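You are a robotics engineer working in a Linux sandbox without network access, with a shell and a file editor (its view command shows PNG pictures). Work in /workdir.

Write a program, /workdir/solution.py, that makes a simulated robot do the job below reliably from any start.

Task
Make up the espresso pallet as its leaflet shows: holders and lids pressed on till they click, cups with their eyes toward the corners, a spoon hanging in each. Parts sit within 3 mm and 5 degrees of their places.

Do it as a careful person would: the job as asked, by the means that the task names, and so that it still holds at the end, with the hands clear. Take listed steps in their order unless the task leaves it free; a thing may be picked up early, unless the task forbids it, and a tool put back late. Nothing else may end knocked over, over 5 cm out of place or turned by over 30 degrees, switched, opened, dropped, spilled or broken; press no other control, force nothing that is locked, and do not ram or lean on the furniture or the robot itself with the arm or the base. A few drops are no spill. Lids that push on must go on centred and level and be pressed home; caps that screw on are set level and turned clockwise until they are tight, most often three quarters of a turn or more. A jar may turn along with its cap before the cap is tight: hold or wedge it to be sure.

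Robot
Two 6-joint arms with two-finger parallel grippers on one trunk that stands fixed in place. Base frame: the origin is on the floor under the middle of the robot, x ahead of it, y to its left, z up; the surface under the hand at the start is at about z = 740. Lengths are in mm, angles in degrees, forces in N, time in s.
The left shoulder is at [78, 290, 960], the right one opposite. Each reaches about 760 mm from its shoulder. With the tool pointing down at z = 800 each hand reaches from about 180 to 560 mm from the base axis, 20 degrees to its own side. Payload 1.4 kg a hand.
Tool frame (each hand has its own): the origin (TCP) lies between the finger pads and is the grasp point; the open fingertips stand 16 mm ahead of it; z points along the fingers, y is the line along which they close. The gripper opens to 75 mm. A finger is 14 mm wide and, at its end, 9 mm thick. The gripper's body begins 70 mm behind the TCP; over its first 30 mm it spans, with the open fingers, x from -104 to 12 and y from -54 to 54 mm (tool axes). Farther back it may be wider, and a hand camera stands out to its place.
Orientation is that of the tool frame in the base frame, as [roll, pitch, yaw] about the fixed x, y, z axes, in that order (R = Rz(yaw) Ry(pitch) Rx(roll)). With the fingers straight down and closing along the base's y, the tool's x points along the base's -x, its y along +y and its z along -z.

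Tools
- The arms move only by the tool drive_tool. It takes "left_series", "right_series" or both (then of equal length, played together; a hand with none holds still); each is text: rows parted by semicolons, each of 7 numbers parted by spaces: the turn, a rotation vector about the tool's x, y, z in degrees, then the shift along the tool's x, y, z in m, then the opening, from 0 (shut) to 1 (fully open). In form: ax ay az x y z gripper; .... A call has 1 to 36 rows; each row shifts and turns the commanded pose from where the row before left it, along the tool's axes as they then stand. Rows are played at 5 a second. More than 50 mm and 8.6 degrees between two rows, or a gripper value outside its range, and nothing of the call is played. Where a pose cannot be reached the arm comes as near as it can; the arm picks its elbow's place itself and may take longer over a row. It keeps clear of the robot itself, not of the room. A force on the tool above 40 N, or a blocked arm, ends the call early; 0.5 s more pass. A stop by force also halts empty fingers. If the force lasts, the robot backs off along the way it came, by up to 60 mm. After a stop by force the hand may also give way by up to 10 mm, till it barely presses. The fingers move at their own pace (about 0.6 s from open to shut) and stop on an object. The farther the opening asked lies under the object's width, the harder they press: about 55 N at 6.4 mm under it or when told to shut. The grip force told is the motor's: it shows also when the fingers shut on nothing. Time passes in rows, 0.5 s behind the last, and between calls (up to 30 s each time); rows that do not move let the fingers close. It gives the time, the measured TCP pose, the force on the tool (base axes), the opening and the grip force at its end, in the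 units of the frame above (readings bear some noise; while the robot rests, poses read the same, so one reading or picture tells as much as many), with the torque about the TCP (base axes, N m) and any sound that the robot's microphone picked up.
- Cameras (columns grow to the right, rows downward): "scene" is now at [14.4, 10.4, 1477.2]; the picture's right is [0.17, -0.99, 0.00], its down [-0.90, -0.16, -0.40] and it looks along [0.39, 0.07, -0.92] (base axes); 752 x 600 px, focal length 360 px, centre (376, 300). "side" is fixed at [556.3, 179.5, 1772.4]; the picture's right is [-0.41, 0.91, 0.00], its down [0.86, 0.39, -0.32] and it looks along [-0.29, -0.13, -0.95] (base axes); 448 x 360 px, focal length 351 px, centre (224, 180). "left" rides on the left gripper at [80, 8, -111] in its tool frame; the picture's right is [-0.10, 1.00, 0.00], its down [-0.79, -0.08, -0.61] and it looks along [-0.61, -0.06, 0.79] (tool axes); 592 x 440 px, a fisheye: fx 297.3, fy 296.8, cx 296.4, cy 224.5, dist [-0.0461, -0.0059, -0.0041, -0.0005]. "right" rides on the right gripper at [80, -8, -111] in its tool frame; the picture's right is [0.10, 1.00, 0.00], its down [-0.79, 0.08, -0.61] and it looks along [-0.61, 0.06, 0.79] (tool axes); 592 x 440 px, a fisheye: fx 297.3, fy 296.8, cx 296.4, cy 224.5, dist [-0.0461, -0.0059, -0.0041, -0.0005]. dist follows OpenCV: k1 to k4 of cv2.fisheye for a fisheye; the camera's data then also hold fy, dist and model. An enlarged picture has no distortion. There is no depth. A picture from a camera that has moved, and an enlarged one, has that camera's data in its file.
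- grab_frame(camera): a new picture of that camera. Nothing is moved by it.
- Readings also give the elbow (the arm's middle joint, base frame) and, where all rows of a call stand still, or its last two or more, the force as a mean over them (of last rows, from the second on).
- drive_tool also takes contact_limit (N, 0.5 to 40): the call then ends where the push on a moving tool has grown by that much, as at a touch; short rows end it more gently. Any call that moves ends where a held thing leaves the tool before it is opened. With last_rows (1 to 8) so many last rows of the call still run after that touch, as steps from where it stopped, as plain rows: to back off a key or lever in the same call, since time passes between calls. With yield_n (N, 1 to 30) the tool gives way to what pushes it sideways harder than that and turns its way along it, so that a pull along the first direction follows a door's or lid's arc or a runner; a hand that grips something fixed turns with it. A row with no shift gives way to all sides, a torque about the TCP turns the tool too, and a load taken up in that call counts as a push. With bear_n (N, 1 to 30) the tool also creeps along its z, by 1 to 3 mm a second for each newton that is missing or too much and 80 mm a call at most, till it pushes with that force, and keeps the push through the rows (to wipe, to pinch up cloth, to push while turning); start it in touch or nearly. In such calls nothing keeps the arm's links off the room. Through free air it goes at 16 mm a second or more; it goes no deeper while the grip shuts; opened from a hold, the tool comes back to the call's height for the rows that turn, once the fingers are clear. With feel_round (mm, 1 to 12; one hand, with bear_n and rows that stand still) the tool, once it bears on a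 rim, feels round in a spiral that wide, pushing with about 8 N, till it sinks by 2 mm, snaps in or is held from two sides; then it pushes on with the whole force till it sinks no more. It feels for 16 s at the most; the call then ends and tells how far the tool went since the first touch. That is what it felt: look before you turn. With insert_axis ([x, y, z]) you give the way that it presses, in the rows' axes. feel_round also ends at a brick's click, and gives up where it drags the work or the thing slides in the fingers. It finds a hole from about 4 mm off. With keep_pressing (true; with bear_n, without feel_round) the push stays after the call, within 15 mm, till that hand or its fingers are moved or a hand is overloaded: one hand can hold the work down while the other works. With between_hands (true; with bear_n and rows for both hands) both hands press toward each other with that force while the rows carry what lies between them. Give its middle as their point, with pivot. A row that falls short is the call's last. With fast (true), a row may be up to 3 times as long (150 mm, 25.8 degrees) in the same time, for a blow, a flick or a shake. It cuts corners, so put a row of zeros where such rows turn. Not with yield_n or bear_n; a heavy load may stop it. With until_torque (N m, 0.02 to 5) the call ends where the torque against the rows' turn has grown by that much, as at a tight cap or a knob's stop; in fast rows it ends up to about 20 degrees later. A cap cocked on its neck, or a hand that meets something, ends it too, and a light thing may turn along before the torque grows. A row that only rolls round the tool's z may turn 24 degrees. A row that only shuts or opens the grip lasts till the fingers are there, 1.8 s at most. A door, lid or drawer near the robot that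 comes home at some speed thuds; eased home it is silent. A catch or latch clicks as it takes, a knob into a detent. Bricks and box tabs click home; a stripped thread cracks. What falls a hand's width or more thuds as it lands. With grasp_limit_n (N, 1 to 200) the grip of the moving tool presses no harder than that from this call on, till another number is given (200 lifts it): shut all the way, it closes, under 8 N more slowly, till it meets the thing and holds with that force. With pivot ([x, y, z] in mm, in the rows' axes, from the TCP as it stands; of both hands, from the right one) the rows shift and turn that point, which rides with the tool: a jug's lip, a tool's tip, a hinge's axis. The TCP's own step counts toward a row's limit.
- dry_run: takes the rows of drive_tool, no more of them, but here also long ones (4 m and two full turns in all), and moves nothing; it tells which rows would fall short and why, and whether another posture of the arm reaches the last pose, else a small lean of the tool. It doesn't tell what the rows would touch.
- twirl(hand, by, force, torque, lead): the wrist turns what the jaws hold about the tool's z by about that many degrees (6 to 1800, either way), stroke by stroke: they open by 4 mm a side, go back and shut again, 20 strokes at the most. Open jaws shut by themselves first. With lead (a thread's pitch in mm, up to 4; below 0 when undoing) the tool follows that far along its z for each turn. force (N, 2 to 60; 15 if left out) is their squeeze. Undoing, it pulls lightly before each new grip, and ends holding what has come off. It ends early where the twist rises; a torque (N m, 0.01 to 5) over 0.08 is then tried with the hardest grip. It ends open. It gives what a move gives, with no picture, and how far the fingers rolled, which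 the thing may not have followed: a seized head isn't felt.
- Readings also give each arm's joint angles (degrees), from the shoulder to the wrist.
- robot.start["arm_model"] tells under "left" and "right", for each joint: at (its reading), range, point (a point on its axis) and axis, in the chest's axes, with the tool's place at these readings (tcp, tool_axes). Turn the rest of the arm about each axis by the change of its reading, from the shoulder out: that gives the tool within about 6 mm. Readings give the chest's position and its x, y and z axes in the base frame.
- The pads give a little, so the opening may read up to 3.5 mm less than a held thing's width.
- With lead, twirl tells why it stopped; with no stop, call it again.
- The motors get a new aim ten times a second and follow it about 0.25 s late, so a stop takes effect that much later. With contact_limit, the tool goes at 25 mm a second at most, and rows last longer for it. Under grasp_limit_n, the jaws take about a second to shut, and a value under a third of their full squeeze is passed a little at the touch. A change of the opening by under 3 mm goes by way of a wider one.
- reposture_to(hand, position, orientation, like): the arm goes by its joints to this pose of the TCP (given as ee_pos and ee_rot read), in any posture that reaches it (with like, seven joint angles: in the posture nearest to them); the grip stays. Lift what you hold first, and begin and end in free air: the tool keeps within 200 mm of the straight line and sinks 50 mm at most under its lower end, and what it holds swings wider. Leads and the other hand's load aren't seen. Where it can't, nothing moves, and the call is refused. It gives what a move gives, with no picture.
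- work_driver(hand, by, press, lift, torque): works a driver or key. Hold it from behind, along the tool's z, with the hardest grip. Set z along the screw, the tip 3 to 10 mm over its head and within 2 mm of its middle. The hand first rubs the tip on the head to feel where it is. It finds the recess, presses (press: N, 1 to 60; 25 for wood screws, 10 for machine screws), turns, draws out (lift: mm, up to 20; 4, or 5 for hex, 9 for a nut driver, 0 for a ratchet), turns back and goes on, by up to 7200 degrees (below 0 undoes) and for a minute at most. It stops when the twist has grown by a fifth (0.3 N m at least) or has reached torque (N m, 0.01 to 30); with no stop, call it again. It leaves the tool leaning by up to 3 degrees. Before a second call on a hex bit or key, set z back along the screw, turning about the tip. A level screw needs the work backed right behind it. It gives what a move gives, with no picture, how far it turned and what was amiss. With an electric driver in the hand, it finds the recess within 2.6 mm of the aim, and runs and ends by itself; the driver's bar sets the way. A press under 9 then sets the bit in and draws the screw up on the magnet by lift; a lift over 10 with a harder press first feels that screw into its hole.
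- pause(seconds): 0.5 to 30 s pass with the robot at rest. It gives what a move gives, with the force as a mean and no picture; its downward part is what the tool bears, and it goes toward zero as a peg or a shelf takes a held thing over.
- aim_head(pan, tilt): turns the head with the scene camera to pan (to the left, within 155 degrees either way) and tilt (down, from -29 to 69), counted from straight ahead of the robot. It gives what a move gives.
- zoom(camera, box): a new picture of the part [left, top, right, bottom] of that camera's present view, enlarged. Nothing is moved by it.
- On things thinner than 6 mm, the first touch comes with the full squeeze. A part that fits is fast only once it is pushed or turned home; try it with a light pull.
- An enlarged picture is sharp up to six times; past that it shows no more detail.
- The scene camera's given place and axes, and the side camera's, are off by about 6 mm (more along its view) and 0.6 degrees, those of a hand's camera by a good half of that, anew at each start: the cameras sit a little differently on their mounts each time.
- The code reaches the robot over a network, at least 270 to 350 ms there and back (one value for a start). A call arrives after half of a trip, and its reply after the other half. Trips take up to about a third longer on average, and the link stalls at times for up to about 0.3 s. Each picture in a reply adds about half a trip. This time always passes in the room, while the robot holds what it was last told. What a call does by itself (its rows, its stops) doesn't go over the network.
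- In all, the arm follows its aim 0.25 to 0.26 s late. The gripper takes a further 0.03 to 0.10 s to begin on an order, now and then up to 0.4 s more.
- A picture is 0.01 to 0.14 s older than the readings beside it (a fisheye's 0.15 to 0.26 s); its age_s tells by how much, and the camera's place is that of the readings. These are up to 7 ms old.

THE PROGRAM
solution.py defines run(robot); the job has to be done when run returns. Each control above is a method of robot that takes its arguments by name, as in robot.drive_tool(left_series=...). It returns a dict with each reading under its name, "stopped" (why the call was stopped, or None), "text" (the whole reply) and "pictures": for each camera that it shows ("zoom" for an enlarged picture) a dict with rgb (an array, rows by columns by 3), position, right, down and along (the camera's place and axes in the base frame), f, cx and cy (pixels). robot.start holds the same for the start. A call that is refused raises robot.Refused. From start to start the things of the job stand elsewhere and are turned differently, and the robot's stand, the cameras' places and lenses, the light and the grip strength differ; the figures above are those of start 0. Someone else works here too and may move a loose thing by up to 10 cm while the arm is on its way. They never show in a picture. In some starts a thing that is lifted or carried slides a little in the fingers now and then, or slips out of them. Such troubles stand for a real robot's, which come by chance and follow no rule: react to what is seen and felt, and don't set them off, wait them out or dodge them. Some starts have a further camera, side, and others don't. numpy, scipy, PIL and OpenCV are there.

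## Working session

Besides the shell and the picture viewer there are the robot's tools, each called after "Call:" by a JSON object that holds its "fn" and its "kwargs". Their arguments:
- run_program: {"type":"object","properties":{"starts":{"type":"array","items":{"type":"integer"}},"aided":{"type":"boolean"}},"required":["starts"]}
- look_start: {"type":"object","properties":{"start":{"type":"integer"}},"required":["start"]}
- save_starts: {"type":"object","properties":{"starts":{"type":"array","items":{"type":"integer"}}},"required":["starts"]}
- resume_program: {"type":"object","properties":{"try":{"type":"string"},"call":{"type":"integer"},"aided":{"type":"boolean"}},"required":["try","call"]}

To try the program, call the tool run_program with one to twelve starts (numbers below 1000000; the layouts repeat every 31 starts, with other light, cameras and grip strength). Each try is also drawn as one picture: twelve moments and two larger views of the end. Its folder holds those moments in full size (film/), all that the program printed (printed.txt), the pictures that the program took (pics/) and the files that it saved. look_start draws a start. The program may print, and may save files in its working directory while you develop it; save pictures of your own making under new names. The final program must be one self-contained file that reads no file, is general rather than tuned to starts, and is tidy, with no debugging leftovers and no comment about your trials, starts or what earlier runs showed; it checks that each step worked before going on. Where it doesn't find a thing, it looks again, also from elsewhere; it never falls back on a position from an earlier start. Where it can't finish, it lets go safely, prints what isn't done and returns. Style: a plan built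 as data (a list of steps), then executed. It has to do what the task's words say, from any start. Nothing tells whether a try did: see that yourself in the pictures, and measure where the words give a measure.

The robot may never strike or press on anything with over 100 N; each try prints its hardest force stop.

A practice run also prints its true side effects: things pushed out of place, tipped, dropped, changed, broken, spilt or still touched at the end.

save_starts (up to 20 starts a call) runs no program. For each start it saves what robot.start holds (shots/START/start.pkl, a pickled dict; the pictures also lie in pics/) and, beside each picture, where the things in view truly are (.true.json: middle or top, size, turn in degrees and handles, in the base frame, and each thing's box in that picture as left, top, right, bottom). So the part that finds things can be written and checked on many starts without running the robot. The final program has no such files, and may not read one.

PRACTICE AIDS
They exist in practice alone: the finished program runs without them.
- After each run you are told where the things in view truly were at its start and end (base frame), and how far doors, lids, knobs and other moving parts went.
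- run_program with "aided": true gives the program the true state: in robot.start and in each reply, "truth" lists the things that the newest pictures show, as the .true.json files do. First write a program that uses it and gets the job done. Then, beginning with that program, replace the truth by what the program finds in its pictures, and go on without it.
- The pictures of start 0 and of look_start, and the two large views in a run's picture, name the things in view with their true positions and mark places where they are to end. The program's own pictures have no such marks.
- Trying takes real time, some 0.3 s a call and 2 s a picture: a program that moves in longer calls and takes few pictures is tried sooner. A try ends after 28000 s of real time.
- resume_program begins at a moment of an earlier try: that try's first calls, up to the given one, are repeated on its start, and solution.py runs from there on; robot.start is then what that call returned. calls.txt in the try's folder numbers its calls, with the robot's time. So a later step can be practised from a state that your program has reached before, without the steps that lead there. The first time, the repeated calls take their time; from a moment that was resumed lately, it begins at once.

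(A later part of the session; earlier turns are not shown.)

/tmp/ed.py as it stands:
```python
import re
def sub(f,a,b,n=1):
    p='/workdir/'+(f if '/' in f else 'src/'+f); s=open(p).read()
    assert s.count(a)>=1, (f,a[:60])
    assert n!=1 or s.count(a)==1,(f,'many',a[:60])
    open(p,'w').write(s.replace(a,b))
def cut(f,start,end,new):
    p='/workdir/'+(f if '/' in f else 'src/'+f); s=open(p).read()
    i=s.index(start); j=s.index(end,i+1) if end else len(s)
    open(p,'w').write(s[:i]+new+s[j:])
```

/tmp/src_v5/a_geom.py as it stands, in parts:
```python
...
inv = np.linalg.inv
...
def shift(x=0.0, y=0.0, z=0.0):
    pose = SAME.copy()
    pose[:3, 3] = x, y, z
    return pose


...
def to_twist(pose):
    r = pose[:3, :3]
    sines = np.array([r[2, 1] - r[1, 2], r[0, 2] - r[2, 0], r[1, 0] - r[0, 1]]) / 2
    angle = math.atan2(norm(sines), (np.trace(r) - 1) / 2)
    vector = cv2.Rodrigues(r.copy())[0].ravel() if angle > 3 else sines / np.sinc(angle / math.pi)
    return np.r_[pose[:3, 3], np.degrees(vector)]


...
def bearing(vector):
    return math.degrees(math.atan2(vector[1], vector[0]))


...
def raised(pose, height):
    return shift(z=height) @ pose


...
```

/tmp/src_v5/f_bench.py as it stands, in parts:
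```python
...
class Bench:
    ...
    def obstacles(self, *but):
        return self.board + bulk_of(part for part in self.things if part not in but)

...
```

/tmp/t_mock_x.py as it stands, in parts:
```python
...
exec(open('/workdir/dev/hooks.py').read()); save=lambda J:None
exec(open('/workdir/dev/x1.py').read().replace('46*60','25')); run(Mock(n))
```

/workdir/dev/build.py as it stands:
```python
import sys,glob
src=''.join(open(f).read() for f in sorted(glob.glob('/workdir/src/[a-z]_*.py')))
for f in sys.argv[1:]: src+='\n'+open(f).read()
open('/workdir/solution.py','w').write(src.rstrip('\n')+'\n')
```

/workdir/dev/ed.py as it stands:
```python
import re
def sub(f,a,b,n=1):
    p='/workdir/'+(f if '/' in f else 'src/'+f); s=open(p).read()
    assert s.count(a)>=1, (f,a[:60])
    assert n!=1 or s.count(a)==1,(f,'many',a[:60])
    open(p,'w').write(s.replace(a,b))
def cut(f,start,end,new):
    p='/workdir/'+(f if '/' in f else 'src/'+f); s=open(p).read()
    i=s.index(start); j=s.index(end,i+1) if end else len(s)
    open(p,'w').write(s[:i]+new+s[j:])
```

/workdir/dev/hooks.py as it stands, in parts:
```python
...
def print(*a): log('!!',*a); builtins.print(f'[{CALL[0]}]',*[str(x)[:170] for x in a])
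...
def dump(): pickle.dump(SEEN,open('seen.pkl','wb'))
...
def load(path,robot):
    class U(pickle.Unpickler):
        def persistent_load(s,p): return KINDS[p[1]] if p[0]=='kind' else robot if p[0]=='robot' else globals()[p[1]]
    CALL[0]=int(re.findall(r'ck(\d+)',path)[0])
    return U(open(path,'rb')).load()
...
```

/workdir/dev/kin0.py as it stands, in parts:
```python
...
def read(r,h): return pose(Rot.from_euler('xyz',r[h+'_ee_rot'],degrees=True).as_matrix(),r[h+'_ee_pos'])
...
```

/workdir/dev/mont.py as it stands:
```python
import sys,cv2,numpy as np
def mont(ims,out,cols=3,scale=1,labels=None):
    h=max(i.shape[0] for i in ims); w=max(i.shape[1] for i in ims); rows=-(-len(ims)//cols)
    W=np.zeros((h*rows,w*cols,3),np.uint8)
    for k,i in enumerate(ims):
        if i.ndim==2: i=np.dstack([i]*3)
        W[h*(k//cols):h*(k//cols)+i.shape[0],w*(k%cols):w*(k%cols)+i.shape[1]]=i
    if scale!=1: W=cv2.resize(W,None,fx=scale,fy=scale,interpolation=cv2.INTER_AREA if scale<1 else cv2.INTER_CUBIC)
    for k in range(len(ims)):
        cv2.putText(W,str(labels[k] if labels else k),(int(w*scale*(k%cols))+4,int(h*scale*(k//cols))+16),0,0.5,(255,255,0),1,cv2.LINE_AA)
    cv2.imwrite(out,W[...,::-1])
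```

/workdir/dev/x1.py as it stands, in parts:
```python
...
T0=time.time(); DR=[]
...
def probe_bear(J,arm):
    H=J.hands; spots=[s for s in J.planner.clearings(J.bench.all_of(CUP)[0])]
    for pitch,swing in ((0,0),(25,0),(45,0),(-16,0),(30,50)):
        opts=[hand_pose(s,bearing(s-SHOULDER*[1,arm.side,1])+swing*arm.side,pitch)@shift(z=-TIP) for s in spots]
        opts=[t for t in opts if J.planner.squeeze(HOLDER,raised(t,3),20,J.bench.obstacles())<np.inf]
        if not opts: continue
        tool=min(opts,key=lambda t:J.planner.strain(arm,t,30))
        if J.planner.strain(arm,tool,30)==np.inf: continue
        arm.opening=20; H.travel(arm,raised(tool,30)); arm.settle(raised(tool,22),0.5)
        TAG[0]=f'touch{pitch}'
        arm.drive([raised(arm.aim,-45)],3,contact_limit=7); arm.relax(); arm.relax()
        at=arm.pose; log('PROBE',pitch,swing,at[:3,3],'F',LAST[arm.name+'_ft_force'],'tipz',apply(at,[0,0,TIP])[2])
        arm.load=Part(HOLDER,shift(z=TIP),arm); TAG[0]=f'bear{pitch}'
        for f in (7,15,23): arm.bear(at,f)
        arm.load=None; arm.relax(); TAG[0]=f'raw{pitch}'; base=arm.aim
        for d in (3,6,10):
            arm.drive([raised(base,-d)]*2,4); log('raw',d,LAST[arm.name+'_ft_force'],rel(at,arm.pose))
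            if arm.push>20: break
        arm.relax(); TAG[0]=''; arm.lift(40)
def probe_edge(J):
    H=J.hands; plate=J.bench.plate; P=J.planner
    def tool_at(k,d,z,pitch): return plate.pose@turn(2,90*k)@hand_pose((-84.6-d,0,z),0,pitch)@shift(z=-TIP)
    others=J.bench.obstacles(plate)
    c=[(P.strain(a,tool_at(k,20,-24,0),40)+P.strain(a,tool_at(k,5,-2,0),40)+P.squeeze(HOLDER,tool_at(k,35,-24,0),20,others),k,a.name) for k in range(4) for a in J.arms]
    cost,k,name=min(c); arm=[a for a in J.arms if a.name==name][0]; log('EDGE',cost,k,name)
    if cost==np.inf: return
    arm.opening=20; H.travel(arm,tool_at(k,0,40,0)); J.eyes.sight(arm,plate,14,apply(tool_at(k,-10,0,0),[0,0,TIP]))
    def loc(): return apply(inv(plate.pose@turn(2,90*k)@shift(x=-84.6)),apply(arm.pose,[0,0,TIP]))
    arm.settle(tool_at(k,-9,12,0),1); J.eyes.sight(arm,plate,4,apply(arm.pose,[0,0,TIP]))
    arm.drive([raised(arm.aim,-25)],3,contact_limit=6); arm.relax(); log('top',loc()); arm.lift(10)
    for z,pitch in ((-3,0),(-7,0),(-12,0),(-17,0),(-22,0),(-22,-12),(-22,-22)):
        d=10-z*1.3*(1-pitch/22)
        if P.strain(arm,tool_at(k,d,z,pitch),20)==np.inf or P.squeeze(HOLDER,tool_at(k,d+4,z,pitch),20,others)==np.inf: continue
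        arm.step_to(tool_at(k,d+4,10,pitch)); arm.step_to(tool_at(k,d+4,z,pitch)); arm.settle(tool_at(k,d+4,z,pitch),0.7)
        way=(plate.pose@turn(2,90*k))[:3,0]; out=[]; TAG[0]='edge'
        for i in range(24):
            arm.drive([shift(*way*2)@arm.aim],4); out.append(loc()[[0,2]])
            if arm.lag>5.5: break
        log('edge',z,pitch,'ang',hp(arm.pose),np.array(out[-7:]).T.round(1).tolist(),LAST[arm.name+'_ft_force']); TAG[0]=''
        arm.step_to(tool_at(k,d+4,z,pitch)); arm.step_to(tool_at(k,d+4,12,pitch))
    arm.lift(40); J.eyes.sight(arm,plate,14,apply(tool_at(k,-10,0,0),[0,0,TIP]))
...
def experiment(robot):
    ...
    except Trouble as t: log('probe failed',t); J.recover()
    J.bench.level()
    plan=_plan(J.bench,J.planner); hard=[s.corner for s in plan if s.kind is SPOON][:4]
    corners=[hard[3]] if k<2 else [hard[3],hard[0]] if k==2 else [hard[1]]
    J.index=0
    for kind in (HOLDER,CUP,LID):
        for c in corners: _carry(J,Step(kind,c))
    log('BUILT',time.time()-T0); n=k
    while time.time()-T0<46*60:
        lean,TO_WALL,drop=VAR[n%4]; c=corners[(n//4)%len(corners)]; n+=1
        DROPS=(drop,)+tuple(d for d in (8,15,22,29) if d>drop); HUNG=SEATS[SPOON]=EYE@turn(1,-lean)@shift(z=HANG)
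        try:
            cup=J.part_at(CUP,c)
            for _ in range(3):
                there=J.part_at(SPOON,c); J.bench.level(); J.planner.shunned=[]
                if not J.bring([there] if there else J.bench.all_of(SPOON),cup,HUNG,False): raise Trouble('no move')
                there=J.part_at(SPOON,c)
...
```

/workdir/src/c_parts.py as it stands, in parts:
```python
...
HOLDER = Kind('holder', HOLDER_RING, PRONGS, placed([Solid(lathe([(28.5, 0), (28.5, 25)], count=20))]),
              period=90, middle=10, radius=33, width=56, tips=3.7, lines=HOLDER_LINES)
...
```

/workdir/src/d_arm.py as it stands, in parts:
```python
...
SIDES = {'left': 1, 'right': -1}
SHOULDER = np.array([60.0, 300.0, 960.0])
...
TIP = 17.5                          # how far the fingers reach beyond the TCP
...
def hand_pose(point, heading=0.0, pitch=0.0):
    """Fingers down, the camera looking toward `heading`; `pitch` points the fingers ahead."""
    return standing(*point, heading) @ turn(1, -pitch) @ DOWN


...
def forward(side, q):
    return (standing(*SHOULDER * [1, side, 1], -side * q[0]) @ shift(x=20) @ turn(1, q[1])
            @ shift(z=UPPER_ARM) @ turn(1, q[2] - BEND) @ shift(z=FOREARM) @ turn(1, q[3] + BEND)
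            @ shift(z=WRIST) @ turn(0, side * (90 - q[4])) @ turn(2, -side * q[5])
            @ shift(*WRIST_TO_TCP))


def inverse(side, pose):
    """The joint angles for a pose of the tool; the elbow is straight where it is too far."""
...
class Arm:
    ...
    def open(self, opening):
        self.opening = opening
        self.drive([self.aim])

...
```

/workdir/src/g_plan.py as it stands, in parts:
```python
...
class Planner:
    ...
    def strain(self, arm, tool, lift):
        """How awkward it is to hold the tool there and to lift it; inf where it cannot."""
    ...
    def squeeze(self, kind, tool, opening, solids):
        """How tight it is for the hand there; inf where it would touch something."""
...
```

```bash
cd /workdir; python3 - <<'E'
exec(open('/tmp/ed.py').read())
f='dev/x1.py'
sub(f,"(-22,-12),(-22,-22)","(-22,-10),(-22,-18)")
sub(f,"d=10-z*1.3*(1-pitch/22)","d=8-z*math.tan(math.radians(53-pitch))")
sub(f,"range(24)","range(26)")
sub(f,"""        opts=[hand_pose(s,bearing(s-SHOULDER*[1,arm.side,1])+swing*arm.side,pitch)@shift(z=-TIP) for s in spots]
        opts=[t for t in opts if J.planner.squeeze(HOLDER,raised(t,3),20,J.bench.obstacles())<np.inf]
        if not opts: continue
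        tool=min(opts,key=lambda t:J.planner.strain(arm,t,30))
""","""        opts=[(a,hand_pose(s,bearing(s-SHOULDER*[1,a.side,1])+swing*a.side,pitch)@shift(z=-TIP)) for s in spots for a in J.arms]
        opts=[(a,t) for a,t in opts if J.planner.squeeze(HOLDER,raised(t,3),20,J.bench.obstacles())<np.inf]
        if not opts: continue
        arm,tool=min(opts,key=lambda x:J.planner.strain(*x,30)+(x[0] is not arm)*0.5)
""")
sub(f,"while time.time()-T0<46*60:","while time.time()-T0<46*60 and n<k+17:")
E
export OMP_NUM_THREADS=1 OPENBLAS_NUM_THREADS=1; rm -rf dev/slots; mkdir -p dev/slots;  timeout 200 python3 /tmp/t_mock_x.py 1 1 0 2>&1 | tail -1 | cut -c1-100; grep -E 'PROBE|Error' /tmp/mock/log.txt; rm -rf dev/slots; mkdir -p dev/slots; chmod 777 dev/slots; python3 dev/build.py dev/hooks.py dev/x1.py
```

```text
[466] Not done: the holder at corner 1 is not in place; the holder at corner 2 is not in place; the 
[6] PROBE 45 0 [639.2 -19. 729.4] F [0, 0, 0] tipz 716.983275931045
```

Call:
{"fn": "run_program", "kwargs": {"starts": [63,64,70,37], "aided": true}}

```text
start 63: the program ran to its end; ended at 2722 s after 1534 calls; force stops 0; side effects: none; picture: runs/020_start63/film.png
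truly, at the start (base frame, mm): pallet plate middle [417.0, 87.0, 756.0], turned 84.0 degrees; espresso cup middle [360.0, 277.0, 779.0], turned -169.0 degrees; mocha spoon middle [504.0, -103.0, 789.0], turned -169.0 degrees; espresso cup middle [361.0, 370.0, 779.0], turned -176.0 degrees; mocha spoon middle [511.0, -141.0, 789.0], turned -169.0 degrees; espresso cup middle [467.0, 247.0, 779.0], turned 166.0 degrees; mocha spoon middle [519.0, -178.0, 789.0], turned -169.0 degrees; espresso cup middle [464.0, 350.0, 779.0], turned -141.0 degrees; mocha spoon middle [526.0, -215.0, 789.0], turned -169.0 degrees; cup holder middle [409.0, -71.0, 752.0], turned 114.0 degrees; espresso lid middle [571.0, 379.0, 748.0], turned 150.0 degrees; cup holder middle [310.0, -138.0, 752.0], turned 140.0 degrees; espresso lid middle [629.0, 284.0, 748.0], turned 26.0 degrees; cup holder middle [678.0, -211.0, 752.0], turned -92.0 degrees; espresso lid middle [579.0, 168.0, 748.0], turned 116.0 degrees; cup holder middle [410.0, -196.0, 752.0], turned 19.0 degrees
truly, at the end (base frame, mm): pallet plate middle [416.0, 86.0, 756.0], turned 84.0 degrees; espresso cup middle [361.0, 42.0, 811.0], turned -143.0 degrees; mocha spoon middle [504.0, -103.0, 789.0], turned -169.0 degrees; espresso cup middle [459.0, 30.0, 811.0], turned -55.0 degrees; mocha spoon middle [336.0, 23.0, 823.0], turned -142.0 degrees; espresso cup middle [467.0, 247.0, 779.0], turned 166.0 degrees; mocha spoon middle [445.0, 333.0, 791.0], turned 43.0 degrees; espresso cup middle [466.0, 351.0, 779.0], turned -140.0 degrees; mocha spoon middle [445.0, -14.0, 743.0], turned 156.0 degrees; cup holder middle [409.0, -71.0, 752.0], turned 114.0 degrees; espresso lid middle [658.0, 377.0, 748.0], turned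 152.0 degrees; cup holder middle [454.0, 38.0, 780.0], turned 84.0 degrees; espresso lid middle [454.0, 37.0, 847.0], turned -59.0 degrees; cup holder middle [678.0, -211.0, 752.0], turned -92.0 degrees; espresso lid middle [367.0, 47.0, 847.0], turned -142.0 degrees; cup holder middle [369.0, 47.0, 780.0], turned 84.0 degrees
[193] Trouble with the lid at corner 4: the lid is not where it was.
[275] Trouble with the lid at corner 4: the lid does not go home.
[406] Trouble with the lid at corner 2: the lid does not go home.
[826] trouble the spoon has left the fingers
[1212] trouble the spoon does not come out of the cup
[1260] trouble the spoon does not come out of the cup
[1363] trouble the left arm was stopped: out of reach
[1533] Not done: the holder at corner 1 is not in place; the holder at corner 3 is not in place; the cup at corner 1 is not in place; the cup at corner 3 is not in place; the li

start 64: the program ran to its end; ended at 1738 s after 1192 calls; force stops 0; side effects: none; picture: runs/020_start64/film.png
truly, at the start (base frame, mm): pallet plate middle [415.0, 110.0, 756.0], turned -90.0 degrees; espresso cup middle [366.0, 248.0, 779.0], turned -176.0 degrees; mocha spoon middle [597.0, -26.0, 789.0], turned -178.0 degrees; espresso cup middle [334.0, 343.0, 779.0], turned 101.0 degrees; mocha spoon middle [598.0, -64.0, 789.0], turned -178.0 degrees; espresso cup middle [479.0, 242.0, 779.0], turned 178.0 degrees; mocha spoon middle [599.0, -102.0, 789.0], turned -178.0 degrees; espresso cup middle [442.0, 343.0, 779.0], turned -63.0 degrees; mocha spoon middle [600.0, -140.0, 789.0], turned -178.0 degrees; cup holder middle [361.0, -45.0, 752.0], turned -59.0 degrees; espresso lid middle [574.0, 361.0, 748.0], turned -32.0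 degrees; cup holder middle [378.0, -159.0, 752.0], turned 169.0 degrees; espresso lid middle [583.0, 262.0, 748.0], turned 51.0 degrees; cup holder middle [481.0, -84.0, 752.0], turned -32.0 degrees; espresso lid middle [612.0, 162.0, 748.0], turned 120.0 degrees; cup holder middle [573.0, -240.0, 752.0], turned -15.0 degrees
truly, at the end (base frame, mm): pallet plate middle [418.0, 111.0, 756.0], turned -90.0 degrees; espresso cup middle [369.0, 64.0, 811.0], turned -154.0 degrees; mocha spoon middle [597.0, -26.0, 789.0], turned -178.0 degrees; espresso cup middle [334.0, 343.0, 779.0], turned 101.0 degrees; mocha spoon middle [598.0, -64.0, 789.0], turned -179.0 degrees; espresso cup middle [479.0, 242.0, 779.0], turned 178.0 degrees; mocha spoon middle [342.0, 50.0, 823.0], turned -154.0 degrees; espresso cup middle [442.0, 343.0, 779.0], turned -63.0 degrees; mocha spoon middle [378.0, 5.0, 758.0], turned 72.0 degrees; cup holder middle [375.0, 67.0, 780.0], turned 0.0 degrees; espresso lid middle [377.0, 67.0, 847.0], turned -154.0 degrees; cup holder middle [378.0, -159.0, 752.0], turned 169.0 degrees; espresso lid middle [583.0, 262.0, 748.0], turned 51.0 degrees; cup holder middle [481.0, -84.0, 752.0], turned -32.0 degrees; espresso lid middle [612.0, 162.0, 748.0], turned 120.0 degrees; cup holder middle [573.0, -240.0, 752.0], turned -15.0 degrees
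[344] trouble the spoon does not come out of the cup
[935] trouble the spoon does not lie in the fingers as it should
[1191] Not done: the holder at corner 1 is not in place; the holder at corner 2 is not in place; the holder at corner 3 is not in place; the cup at corner 1 is not in place; the

start 70: the program ran to its end; ended at 1763 s after 1224 calls; force stops 0; side effects: none; picture: runs/020_start70/film.png
truly, at the start (base frame, mm): pallet plate middle [403.0, 64.0, 756.0], turned -90.0 degrees; espresso cup middle [316.0, 212.0, 779.0], turned -24.0 degrees; mocha spoon middle [505.0, -76.0, 789.0], turned 173.0 degrees; espresso cup middle [294.0, 311.0, 779.0], turned 71.0 degrees; mocha spoon middle [500.0, -114.0, 789.0], turned 173.0 degrees; espresso cup middle [415.0, 207.0, 779.0], turned 170.0 degrees; mocha spoon middle [495.0, -152.0, 789.0], turned 173.0 degrees; espresso cup middle [378.0, 305.0, 779.0], turned -107.0 degrees; mocha spoon middle [490.0, -189.0, 789.0], turned 173.0 degrees; cup holder middle [303.0, -128.0, 752.0], turned -72.0 degrees; espresso lid middle [572.0, 303.0, 748.0], turned -40.0 degrees; cup holder middle [517.0, -304.0, 752.0], turned -5.0 degrees; espresso lid middle [548.0, 154.0, 748.0], turned 9.0 degrees; cup holder middle [395.0, -126.0, 752.0], turned -13.0 degrees; espresso lid middle [566.0, 55.0, 748.0], turned 136.0 degrees; cup holder middle [323.0, -267.0, 752.0], turned -166.0 degrees
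truly, at the end (base frame, mm): pallet plate middle [410.0, 65.0, 756.0], turned -90.0 degrees; espresso cup middle [316.0, 212.0, 779.0], turned -24.0 degrees; mocha spoon middle [338.0, 132.0, 823.0], turned 142.0 degrees; espresso cup middle [294.0, 311.0, 779.0], turned 71.0 degrees; mocha spoon middle [500.0, -114.0, 789.0], turned 173.0 degrees; espresso cup middle [415.0, 207.0, 779.0], turned 170.0 degrees; mocha spoon middle [495.0, -152.0, 789.0], turned 173.0 degrees; espresso cup middle [362.0, 112.0, 811.0], turned 139.0 degrees; mocha spoon middle [490.0, -189.0, 789.0], turned 173.0 degrees; cup holder middle [367.0, 108.0, 780.0], turned 1.0 degrees; espresso lid middle [368.0, 107.0, 847.0], turned 140.0 degrees; cup holder middle [517.0, -304.0, 752.0], turned -5.0 degrees; espresso lid middle [548.0, 154.0, 748.0], turned 9.0 degrees; cup holder middle [395.0, -126.0, 752.0], turned -13.0 degrees; espresso lid middle [566.0, 55.0, 748.0], turned 136.0 degrees; cup holder middle [323.0, -267.0, 752.0], turned -166.0 degrees
[1223] Not done: the holder at corner 1 is not in place; the holder at corner 2 is not in place; the holder at corner 4 is not in place; the cup at corner 1 is not in place; the

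start 37: the program ran to its end; ended at 1952 s after 1024 calls; force stops 0; side effects: none; picture: runs/020_start37/film.png
truly, at the start (base frame, mm): pallet plate middle [383.0, 104.0, 756.0], turned -93.0 degrees; espresso cup middle [359.0, 289.0, 779.0], turned 160.0 degrees; mocha spoon middle [557.0, -29.0, 789.0], turned 170.0 degrees; espresso cup middle [358.0, 383.0, 779.0], turned -69.0 degrees; mocha spoon middle [551.0, -67.0, 789.0], turned 170.0 degrees; espresso cup middle [453.0, 246.0, 779.0], turned -90.0 degrees; mocha spoon middle [545.0, -104.0, 789.0], turned 170.0 degrees; espresso cup middle [491.0, 366.0, 779.0], turned -163.0 degrees; mocha spoon middle [538.0, -142.0, 789.0], turned 170.0 degrees; cup holder middle [293.0, -64.0, 752.0], turned -74.0 degrees; espresso lid middle [665.0, 366.0, 748.0], turned -74.0 degrees; cup holder middle [279.0, -168.0, 752.0], turned -73.0 degrees; espresso lid middle [551.0, 267.0, 748.0], turned 55.0 degrees; cup holder middle [439.0, -61.0, 752.0], turned 149.0 degrees; espresso lid middle [567.0, 167.0, 748.0], turned 133.0 degrees; cup holder middle [409.0, -152.0, 752.0], turned 85.0 degrees
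truly, at the end (base frame, mm): pallet plate middle [383.0, 104.0, 756.0], turned -93.0 degrees; espresso cup middle [332.0, 60.0, 811.0], turned -147.0 degrees; mocha spoon middle [275.0, -38.0, 743.0], turned -99.0 degrees; espresso cup middle [358.0, 383.0, 779.0], turned -69.0 degrees; mocha spoon middle [491.0, -39.0, 741.0], turned -64.0 degrees; espresso cup middle [453.0, 246.0, 779.0], turned -90.0 degrees; mocha spoon middle [376.0, -19.0, 743.0], turned 134.0 degrees; espresso cup middle [491.0, 366.0, 779.0], turned -163.0 degrees; mocha spoon middle [306.0, 42.0, 824.0], turned -147.0 degrees; cup holder middle [338.0, 63.0, 780.0], turned -92.0 degrees; espresso lid middle [665.0, 366.0, 748.0], turned -74.0 degrees; cup holder middle [279.0, -168.0, 752.0], turned -73.0 degrees; espresso lid middle [339.0, 64.0, 847.0], turned -147.0 degrees; cup holder middle [439.0, -61.0, 752.0], turned 149.0 degrees; espresso lid middle [567.0, 167.0, 748.0], turned 133.0 degrees; cup holder middle [409.0, -152.0, 752.0], turned 85.0 degrees
[533] trouble the right arm was stopped: stopped in row 1 (right hand): the held thing left the tool; the commanded pose is now the measured one
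[653] trouble the spoon has left the fingers
[702] trouble the hand has no room with the spoon lying so in it
[902] trouble the hand has no room with the spoon lying so in it
[993] trouble the spoon has left the fingers
[1020] trouble no move
[1023] Not done: the holder at corner 1 is not in place; the holder at corner 2 is not in place; the holder at corner 3 is not in place; the cup at corner 1 is not in place; the
```

```bash
cd /workdir; for s in 63 64 70 37; do echo "## $s"; grep -E 'SLOT|PROBE|EDGE|edge|top|raw|bear|probe' runs/020_start$s/log.txt | cut -c1-200; done
```

```text
## 63
[47] SLOT 2 194.42964029312134
[112] bear 7 F [-1.7, 2.0, 3.1] off [-0.1 -0.3 -1. -0. 0.2 -0.2]
[226] bear 7 F [2.6, -2.1, 2.8] off [-1.7 0.8 0.3 -0.2 0.4 0.2]
[227] bear 11 F [4.0, -2.0, 4.8] off [-3. 0. -0.6 -0.1 0.8 0. ]
[228] bear 15 F [-0.1, 0.4, 5.0] off [-5. 1.3 -0.5 0. 1.2 -0. ]
[251] bear 7 F [-1.2, 2.1, 4.3] off [-0.9 0.5 -0.3 -0.3 0.3 0. ]
[252] bear 11 F [2.6, -2.4, 6.2] off [-2.2 0.2 -0.5 -0.2 0.4 -0.1]
[253] bear 15 F [1.8, -2.0, 8.6] off [-3.5 0.7 -0.5 0. 0.9 -0.1]
[254] bear 19 F [2.9, -2.3, 9.3] off [-5.3 1.7 -0.5 0. 1.2 -0. ]
[270] bear 7 F [-1.0, 0.3, 2.4] off [-1.8 0.1 -0.2 -0.3 -0. -0.2]
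[271] bear 11 F [2.0, -1.4, 4.4] off [-3. 0.6 -0.2 -0.1 0.4 -0.1]
[272] bear 15 F [2.7, -3.3, 7.3] off [-4.3 0.4 -0.8 -0. 0.7 -0.2]
[273] bear 19 F [1.5, -1.3, 8.0] off [-5.3 1.4 -0.5 0.2 1.1 -0.1]
[330] bear 7 F [-2.7, 3.0, 5.5] off [0.4 -0.4 -0.3 -0.1 0.1 0.1]
[331] bear 11 F [1.6, -1.2, 9.8] off [0.6 -0.5 -0.2 0. 0. -0. ]
[332] bear 15 F [-0.6, 0.4, 8.7] off [0.5 -0.7 -1.4 0.3 -0.2 -0.1]
[370] bear 7 F [-2.5, 1.0, 2.6] off [-1.7 0.6 -0.5 0.3 0.9 0.1]
[371] bear 11 F [2.0, -2.1, 5.5] off [-3.4 1.1 -1.1 0.6 1.2 -0.1]
[372] bear 15 F [2.3, -2.0, 8.1] off [-4.5 2.8 -1.1 0.7 1.4 0. ]
[387] bear 7 F [-0.5, -0.8, 1.1] off [-2.3 0.9 0.3 0.5 0.3 0.2]
[388] bear 11 F [3.5, -3.6, 4.4] off [-4.1 2.3 -1.2 0.9 0.8 0.3]
[402] bear 7 F [-0.3, -0.8, 5.5] off [-0.1 0.5 -0. 0.1 -0.1 0.2]
[403] bear 11 F [2.6, -1.0, 5.6] off [-2.1 1.9 -0.8 0.4 0.4 0.2]
[404] bear 15 F [-0.8, 0.2, 8.7] off [-4. 3.2 -1.2 0.8 1. 0.2]
[459] bear 7 F [3.5, -1.9, 2.5] off [-1.3 1.1 -0.4 0.4 0.1 -0.4]
[460] bear 11 F [6.7, -3.8, 3.1] off [-1.1 2.7 -0.3 0.6 0.1 -0.3]
[461] bear 15 F [2.7, -1.9, 3.9] off [-1.6 3.4 -0.7 0.8 0.3 -0.3]
[462] bear 19 F [3.5, -1.9, 6.3] off [-2.3 4. -1. 1.1 0.4 -0.4]
[480] bear 7 F [1.4, -0.1, 2.5] off [-0.2 0.8 -0. 0.1 0.1 -0.1]
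[481] bear 11 F [-0.1, -0.9, 4.1] off [-0.3 2.1 -0.6 0.5 0. -0.1]
[482] bear 15 F [2.8, -1.9, 7.3] off [-0.9 2.8 -0.7 0.8 0.1 -0.1]
[483] bear 19 F [4.0, -2.9, 9.3] off [-1.4 3.6 -0.6 0.8 0.1 -0.1]
[484] bear 23 F [0.0, -2.0, 8.9] off [-1.5 3.8 -1.2 1. 0.2 -0.1]
[1363] !! trouble the left arm was stopped: out of reach
## 64
[48] SLOT 1 184.5335533618927
[48] EDGE 1.3395303417888746 0 left
[56] top [10.2 -0.2 0.4]
[69] edge -3 0 ang h-1 p-1 [[-11.8, -9.1, -7.9, -7.4, -7.0, -6.7, -6.5], [-3.3, -2.9, -3.8, -3.3, -3.0, -2.4, -2.5]] [-4.1, 1.2, 1.0]
[86] edge -7 0 ang h-1 p-1 [[-10.6, -8.7, -7.1, -6.8, -6.6, -5.6, -5.5], [-7.4, -6.8, -7.7, -7.3, -6.9, -6.4, -6.4]] [-5.0, 1.6, 0.4]
[107] edge -12 0 ang h-0 p-2 [[-12.0, -10.0, -8.2, -6.4, -5.8, -5.6, -5.0], [-11.5, -11.2, -11.5, -11.2, -11.2, -11.0, -10.7]] [-4.8, 1.4, 1.9]
[118] edge -17 0 ang h-1 p-2 [[-32.9, -31.1, -31.0, -30.7, -30.5, -30.1], [-16.5, -16.0, -16.7, -15.9, -15.9, -15.8]] [-5.5, 1.0, 1.6]
[132] edge -22 0 ang h-0 p-1 [[-34.8, -32.7, -31.3, -30.3, -30.1, -29.8, -29.7], [-21.9, -21.8, -21.5, -21.8, -21.3, -20.4, -20.6]] [-6.2, 3.5, 2.0]
[142] edge -22 -10 ang h-0 p-12 [[-54.8, -54.4, -54.3, -53.8], [-20.4, -20.2, -19.7, -19.2]] [-3.6, 0.5, 4.7]
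[158] edge -22 -18 ang h-1 p-20 [[-66.0, -64.3, -63.4, -62.2, -61.2, -60.7, -59.8], [-22.0, -22.1, -22.1, -21.9, -21.4, -20.2, -19.4]] [-4.8, 1.4, 0.7]
[185] bear 7 F [-1.7, 1.2, 0.5] off [0.5 0.5 -1.6 0. -0.5 0.1]
[251] bear 7 F [-1.7, 2.8, 1.6] off [0.2 1. -0. 0.1 -0. -0.1]
[252] bear 11 F [-3.4, 3.3, 3.1] off [0.3 1.2 -0.4 0.2 -0. -0.1]
[253] bear 15 F [-2.4, 0.9, 5.2] off [0.5 1.4 0.1 0.5 -0.3 -0.1]
[254] bear 19 F [2.3, -2.9, 9.3] off [0.5 2. -0.6 0.5 -0.5 -0. ]
[255] bear 23 F [-3.3, 0.9, 10.5] off [0.7 2.3 -0.4 0.7 -0.5 -0.1]
[256] bear 27 F [-3.6, -0.2, 10.3] off [1. 2.1 -1. 0.8 -0.2 -0.1]
## 70
[47] SLOT 3 187.28741025924683
[47] EDGE 1.408237063548771 0 left
[55] top [10.3 -1.5 -0.6]
[68] edge -3 0 ang h-0 p-1 [[-9.6, -7.9, -6.9, -6.7, -6.2, -5.0, -4.0], [-2.5, -3.2, -2.7, -3.0, -3.2, -2.4, -2.0]] [-3.4, 1.9, 0.4]
[85] edge -7 0 ang h-1 p-1 [[-7.2, -5.2, -4.5, -4.2, -3.5, -3.2, -3.1], [-6.9, -6.6, -6.1, -6.1, -5.7, -5.8, -5.7]] [-3.9, 1.0, 1.1]
[106] edge -12 0 ang h-0 p-1 [[-6.0, -4.3, -4.0, -3.7, -3.6, -2.9, -2.2], [-12.0, -11.7, -12.2, -11.8, -12.0, -11.7, -11.6]] [-6.2, 3.0, 0.6]
[117] edge -17 0 ang h-0 p-2 [[-32.3, -29.0, -28.6, -27.8, -27.7, -27.6, -27.0], [-16.4, -15.7, -16.2, -16.7, -16.2, -16.5, -16.1]] [-4.7, 1.1, 1.0]
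[133] edge -22 0 ang h-0 p-1 [[-31.1, -29.1, -27.9, -27.3, -26.8, -26.2, -25.5], [-21.6, -21.1, -21.4, -21.7, -20.7, -20.8, -20.5]] [-4.6, 1.9, 1.4]
[153] edge -22 -10 ang h-1 p-12 [[-34.7, -33.3, -32.2, -30.9, -30.7, -30.4, -29.9], [-21.0, -21.2, -21.2, -21.3, -20.9, -20.1, -19.8]] [-4.4, 1.3, 2.2]
[173] edge -22 -18 ang h-1 p-19 [[-61.5, -59.0, -56.5, -56.3, -56.1, -55.1, -54.7], [-22.3, -22.3, -22.5, -21.5, -21.2, -19.8, -19.2]] [-4.8, 1.4, 1.3]
[207] bear 7 F [-2.5, 2.8, 2.7] off [0.6 0.3 0. -0.1 0.1 0.1]
[208] bear 11 F [0.6, 0.2, 2.2] off [0.2 -0. -1. -0. -0.1 0. ]
[277] bear 7 F [-1.2, 1.5, 5.9] off [-0.6 -0.8 -0.3 -0.4 -0.3 -0.1]
[278] bear 11 F [-2.7, 1.5, 7.7] off [-0.3 -1.1 -0.1 -0.3 0.2 -0.1]
[279] bear 15 F [-3.3, 1.1, 7.4] off [-0.6 -1.2 -1.2 -0.6 0.1 0. ]
## 37
[48] SLOT 0 194.25049591064453
[73] bear 7 F [3.2, -3.3, 0.9] off [-0.2 -0.5 -0.3 -0.3 0.1 -0.1]
[143] bear 7 F [0.3, -0.7, 3.0] off [-2.3 -1. -0.2 -0.1 0.3 0. ]
[144] bear 11 F [0.4, -0.1, 3.3] off [-2.4 -0.5 -0.2 -0.2 0.3 0.1]
[145] bear 15 F [2.4, -2.2, 7.0] off [-3.4 -1. -0.4 -0.2 0.6 -0. ]
[146] bear 19 F [3.8, -3.4, 7.9] off [-3.3 -0.5 0. -0.1 0.8 0.2]
[147] bear 23 F [-1.4, 0.4, 8.0] off [-4. -0.5 -0.3 -0.2 1.1 0.1]
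[148] bear 27 F [-1.5, 2.0, 8.4] off [-4.6 -0.3 -1.3 -0.2 1.3 0.3]
[533] !! trouble the right arm was stopped: stopped in row 1 (right hand): the held thing left the tool; the commanded pose is now the measured one
```

```bash
cd /workdir; export OMP_NUM_THREADS=1 OPENBLAS_NUM_THREADS=1; cat > /tmp/reg.py <<'E'
exec(open('/workdir/dev/lib.py').read())
np.set_printoptions(precision=2,suppress=True,linewidth=200)
rows=[]
for s in (63,64,70,37):
    for call,name,aim,read,trail,F,M,q7,r,tag in pickle.load(open(f'/workdir/runs/020_start{s}/drives.pkl','rb')):
        if r: continue
        side=SIDES[name]; q=inverse(side,read); qa=inverse(side,aim); T=forward(side,q)
        Jm=np.array([np.r_[(forward(side,q+d*.01)[:3,3]-T[:3,3])/1000,T[:3,:3]@np.radians(to_twist(inv(T)@forward(side,q+d*.01))[3:])]/np.radians(.01) for d in np.eye(6)])
        rows.append((s,call,side,np.radians(qa-q),-Jm@np.r_[F,M],F[2],tag,q))
d=np.array([r[3] for r in rows]); t=np.array([r[4] for r in rows]); fz=np.array([r[5] for r in rows]); S=np.array([r[0]*r[2] for r in rows])
pickle.dump(rows,open('/tmp/rows.pkl','wb'))
ok=abs(d).max(1)<.2
for key in sorted(set(S)):
    m=ok&(S==key); out=[]
    if m.sum()<60: continue
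    # differences between consecutive calls
    idx=np.flatnonzero(m); a,b=idx[1:],idx[:-1]; g=np.array([abs(rows[i][7]-rows[j][7]).max()<2 for i,j in zip(a,b)]); a,b=a[g],b[g]
    for j in range(6):
        x=d[a,j]-d[b,j]; y=t[a,j]-t[b,j]; k=x@y/(x@x); out.append(f'{k:6.1f}({np.corrcoef(x,y)[0,1]:.2f})')
    print(key,len(a),*out)
for r in rows:
    if r[0]==63 and (222<=r[1]<=229 or 476<r[1]<486) or r[0]==64 and 248<r[1]<258: print(r[0],r[1],np.degrees(r[3]),r[4],r[5])
E
python3 /tmp/reg.py
```

```text
-64 38  -42.1(-0.22)  108.2(0.37)   32.4(0.09)  -51.2(-0.36)    4.6(0.13)    2.4(0.11)
-63 170    8.4(0.04)   63.0(0.27)  -70.0(-0.27)   49.8(0.23)   -9.0(-0.13)    5.3(0.17)
-37 193    5.2(0.02)   81.0(0.25)    0.0(0.00)    9.1(0.06)   -1.1(-0.02)   -0.7(-0.02)
37 108  -10.8(-0.05)   95.3(0.38)  -62.3(-0.18)   -4.5(-0.02)   11.1(0.35)   13.7(0.23)
63 294  -27.7(-0.10)  153.4(0.43)   -4.3(-0.01)   18.0(0.22)    5.0(0.17)    5.4(0.07)
64 343   -2.7(-0.01)   90.2(0.32)  -20.8(-0.07)   20.5(0.11)   10.2(0.23)   -9.2(-0.15)
70 423  -15.3(-0.11)   27.1(0.13)  -20.6(-0.08)   19.6(0.11)   -0.2(0.00)   -1.7(-0.05)
63 222 [ 0.09  0.32  0.22 -0.41 -0.27  0.41] [ 0.1   1.48  1.09  0.1  -0.13  0.09] 4.3
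63 223 [ 0.13  0.45  0.38 -0.65 -0.21  0.37] [-0.61  1.97  1.75  0.44  0.2  -0.1 ] 5.2
63 224 [ 0.06  0.46  0.52 -0.74 -0.3   0.32] [-0.17  3.88  2.7   0.29 -0.08  0.05] 10.8
63 225 [-0.04  0.11  0.23 -0.5  -0.31  0.6 ] [ 0.14  0.07 -1.88 -1.59 -0.1   0.23] 2.0
63 226 [ 0.04  0.47 -0.05  1.87 -0.61  0.21] [ 0.01  1.37  1.93  0.94 -0.1  -0.05] 2.8
63 227 [-0.1   0.31  0.26  2.85 -0.84  0.12] [ 0.42  2.26  2.87  1.32 -0.24 -0.08] 4.8
63 228 [-0.07  0.63  0.16  3.79 -1.06  0.09] [ 0.04  2.    1.44  0.33 -0.13  0.04] 5.0
63 229 [-0.17  0.06  0.24  0.13 -0.56  0.19] [ 0.22 -0.56 -1.62 -1.04 -0.1   0.16] -0.5
63 477 [-0.22  0.37  0.38 -0.6  -0.32  0.18] [-0.53  0.73 -1.4  -1.76  0.18 -0.26] 3.3
63 478 [-0.1   0.42  0.45 -0.61 -0.25  0.24] [-0.23  4.27  3.4   0.99  0.22  0.11] 9.0
63 479 [-0.14  0.18  0.02 -0.24 -0.41  0.23] [ 0.01  0.98  0.81  0.27 -0.01  0.03] 2.0
63 480 [-0.11  0.33  0.04  1.11  0.6   0.45] [ 0.33  1.31  1.13  0.44 -0.    0.07] 2.5
63 481 [-0.11  0.44  0.09  1.73  0.88  0.55] [-0.36  1.97  1.34  0.31  0.27  0.01] 4.1
63 482 [-0.16  0.58  0.18  2.29  1.27  0.51] [0.01 3.68 3.09 1.1  0.23 0.13] 7.3
63 483 [-0.11  0.91 -0.06  3.16  1.91  0.58] [-0.14  4.69  4.07  1.5   0.32  0.24] 9.3
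63 484 [-0.15  0.88  0.19  3.74  2.4   0.64] [-0.79  4.15  2.81  0.57  0.54  0.03] 8.9
63 485 [-0.22  0.21  0.04  0.29 -0.12  0.39] [-0.51 -0.45 -1.73 -1.39  0.18 -0.21] 0.1
64 249 [ 0.25 -0.09  0.87 -0.82 -0.05  0.16] [-0.04  3.35  3.55  1.27  0.09 -0.19] 7.7
64 250 [ 0.29 -0.17  0.57 -0.38 -0.03  0.15] [-0.15  0.45  0.03 -0.22  0.04  0.03] 1.4
64 251 [ 0.34 -0.02  0.57 -0.38  0.7   0.16] [ 0.46  0.37 -0.52 -0.67 -0.13  0.13] 1.6
64 252 [ 0.34  0.02  0.66 -0.43  1.12  0.07] [ 0.23  0.73 -0.75 -1.13 -0.04  0.14] 3.1
64 253 [ 0.21  0.22  0.7  -0.46  1.21 -0.03] [-0.27  1.67  0.4  -0.66  0.34 -0.  ] 5.2
64 254 [ 0.23  0.51  0.34 -0.09  1.6  -0.17] [-0.43  3.74  3.29  0.78  0.41 -0.11] 9.3
64 255 [ 0.21  0.53  0.6  -0.34  1.96 -0.18] [-0.49  3.57  1.42 -0.84  0.39  0.01] 10.5
64 256 [ 0.25  0.25  1.13 -0.75  2.56 -0.25] [-0.94  3.57  1.52 -0.72  0.72 -0.04] 10.3
64 257 [ 0.18  0.07  0.34 -0.22  0.21  0.05] [-0.17 -0.48 -1.66 -1.25  0.07  0.13] 0.0
```

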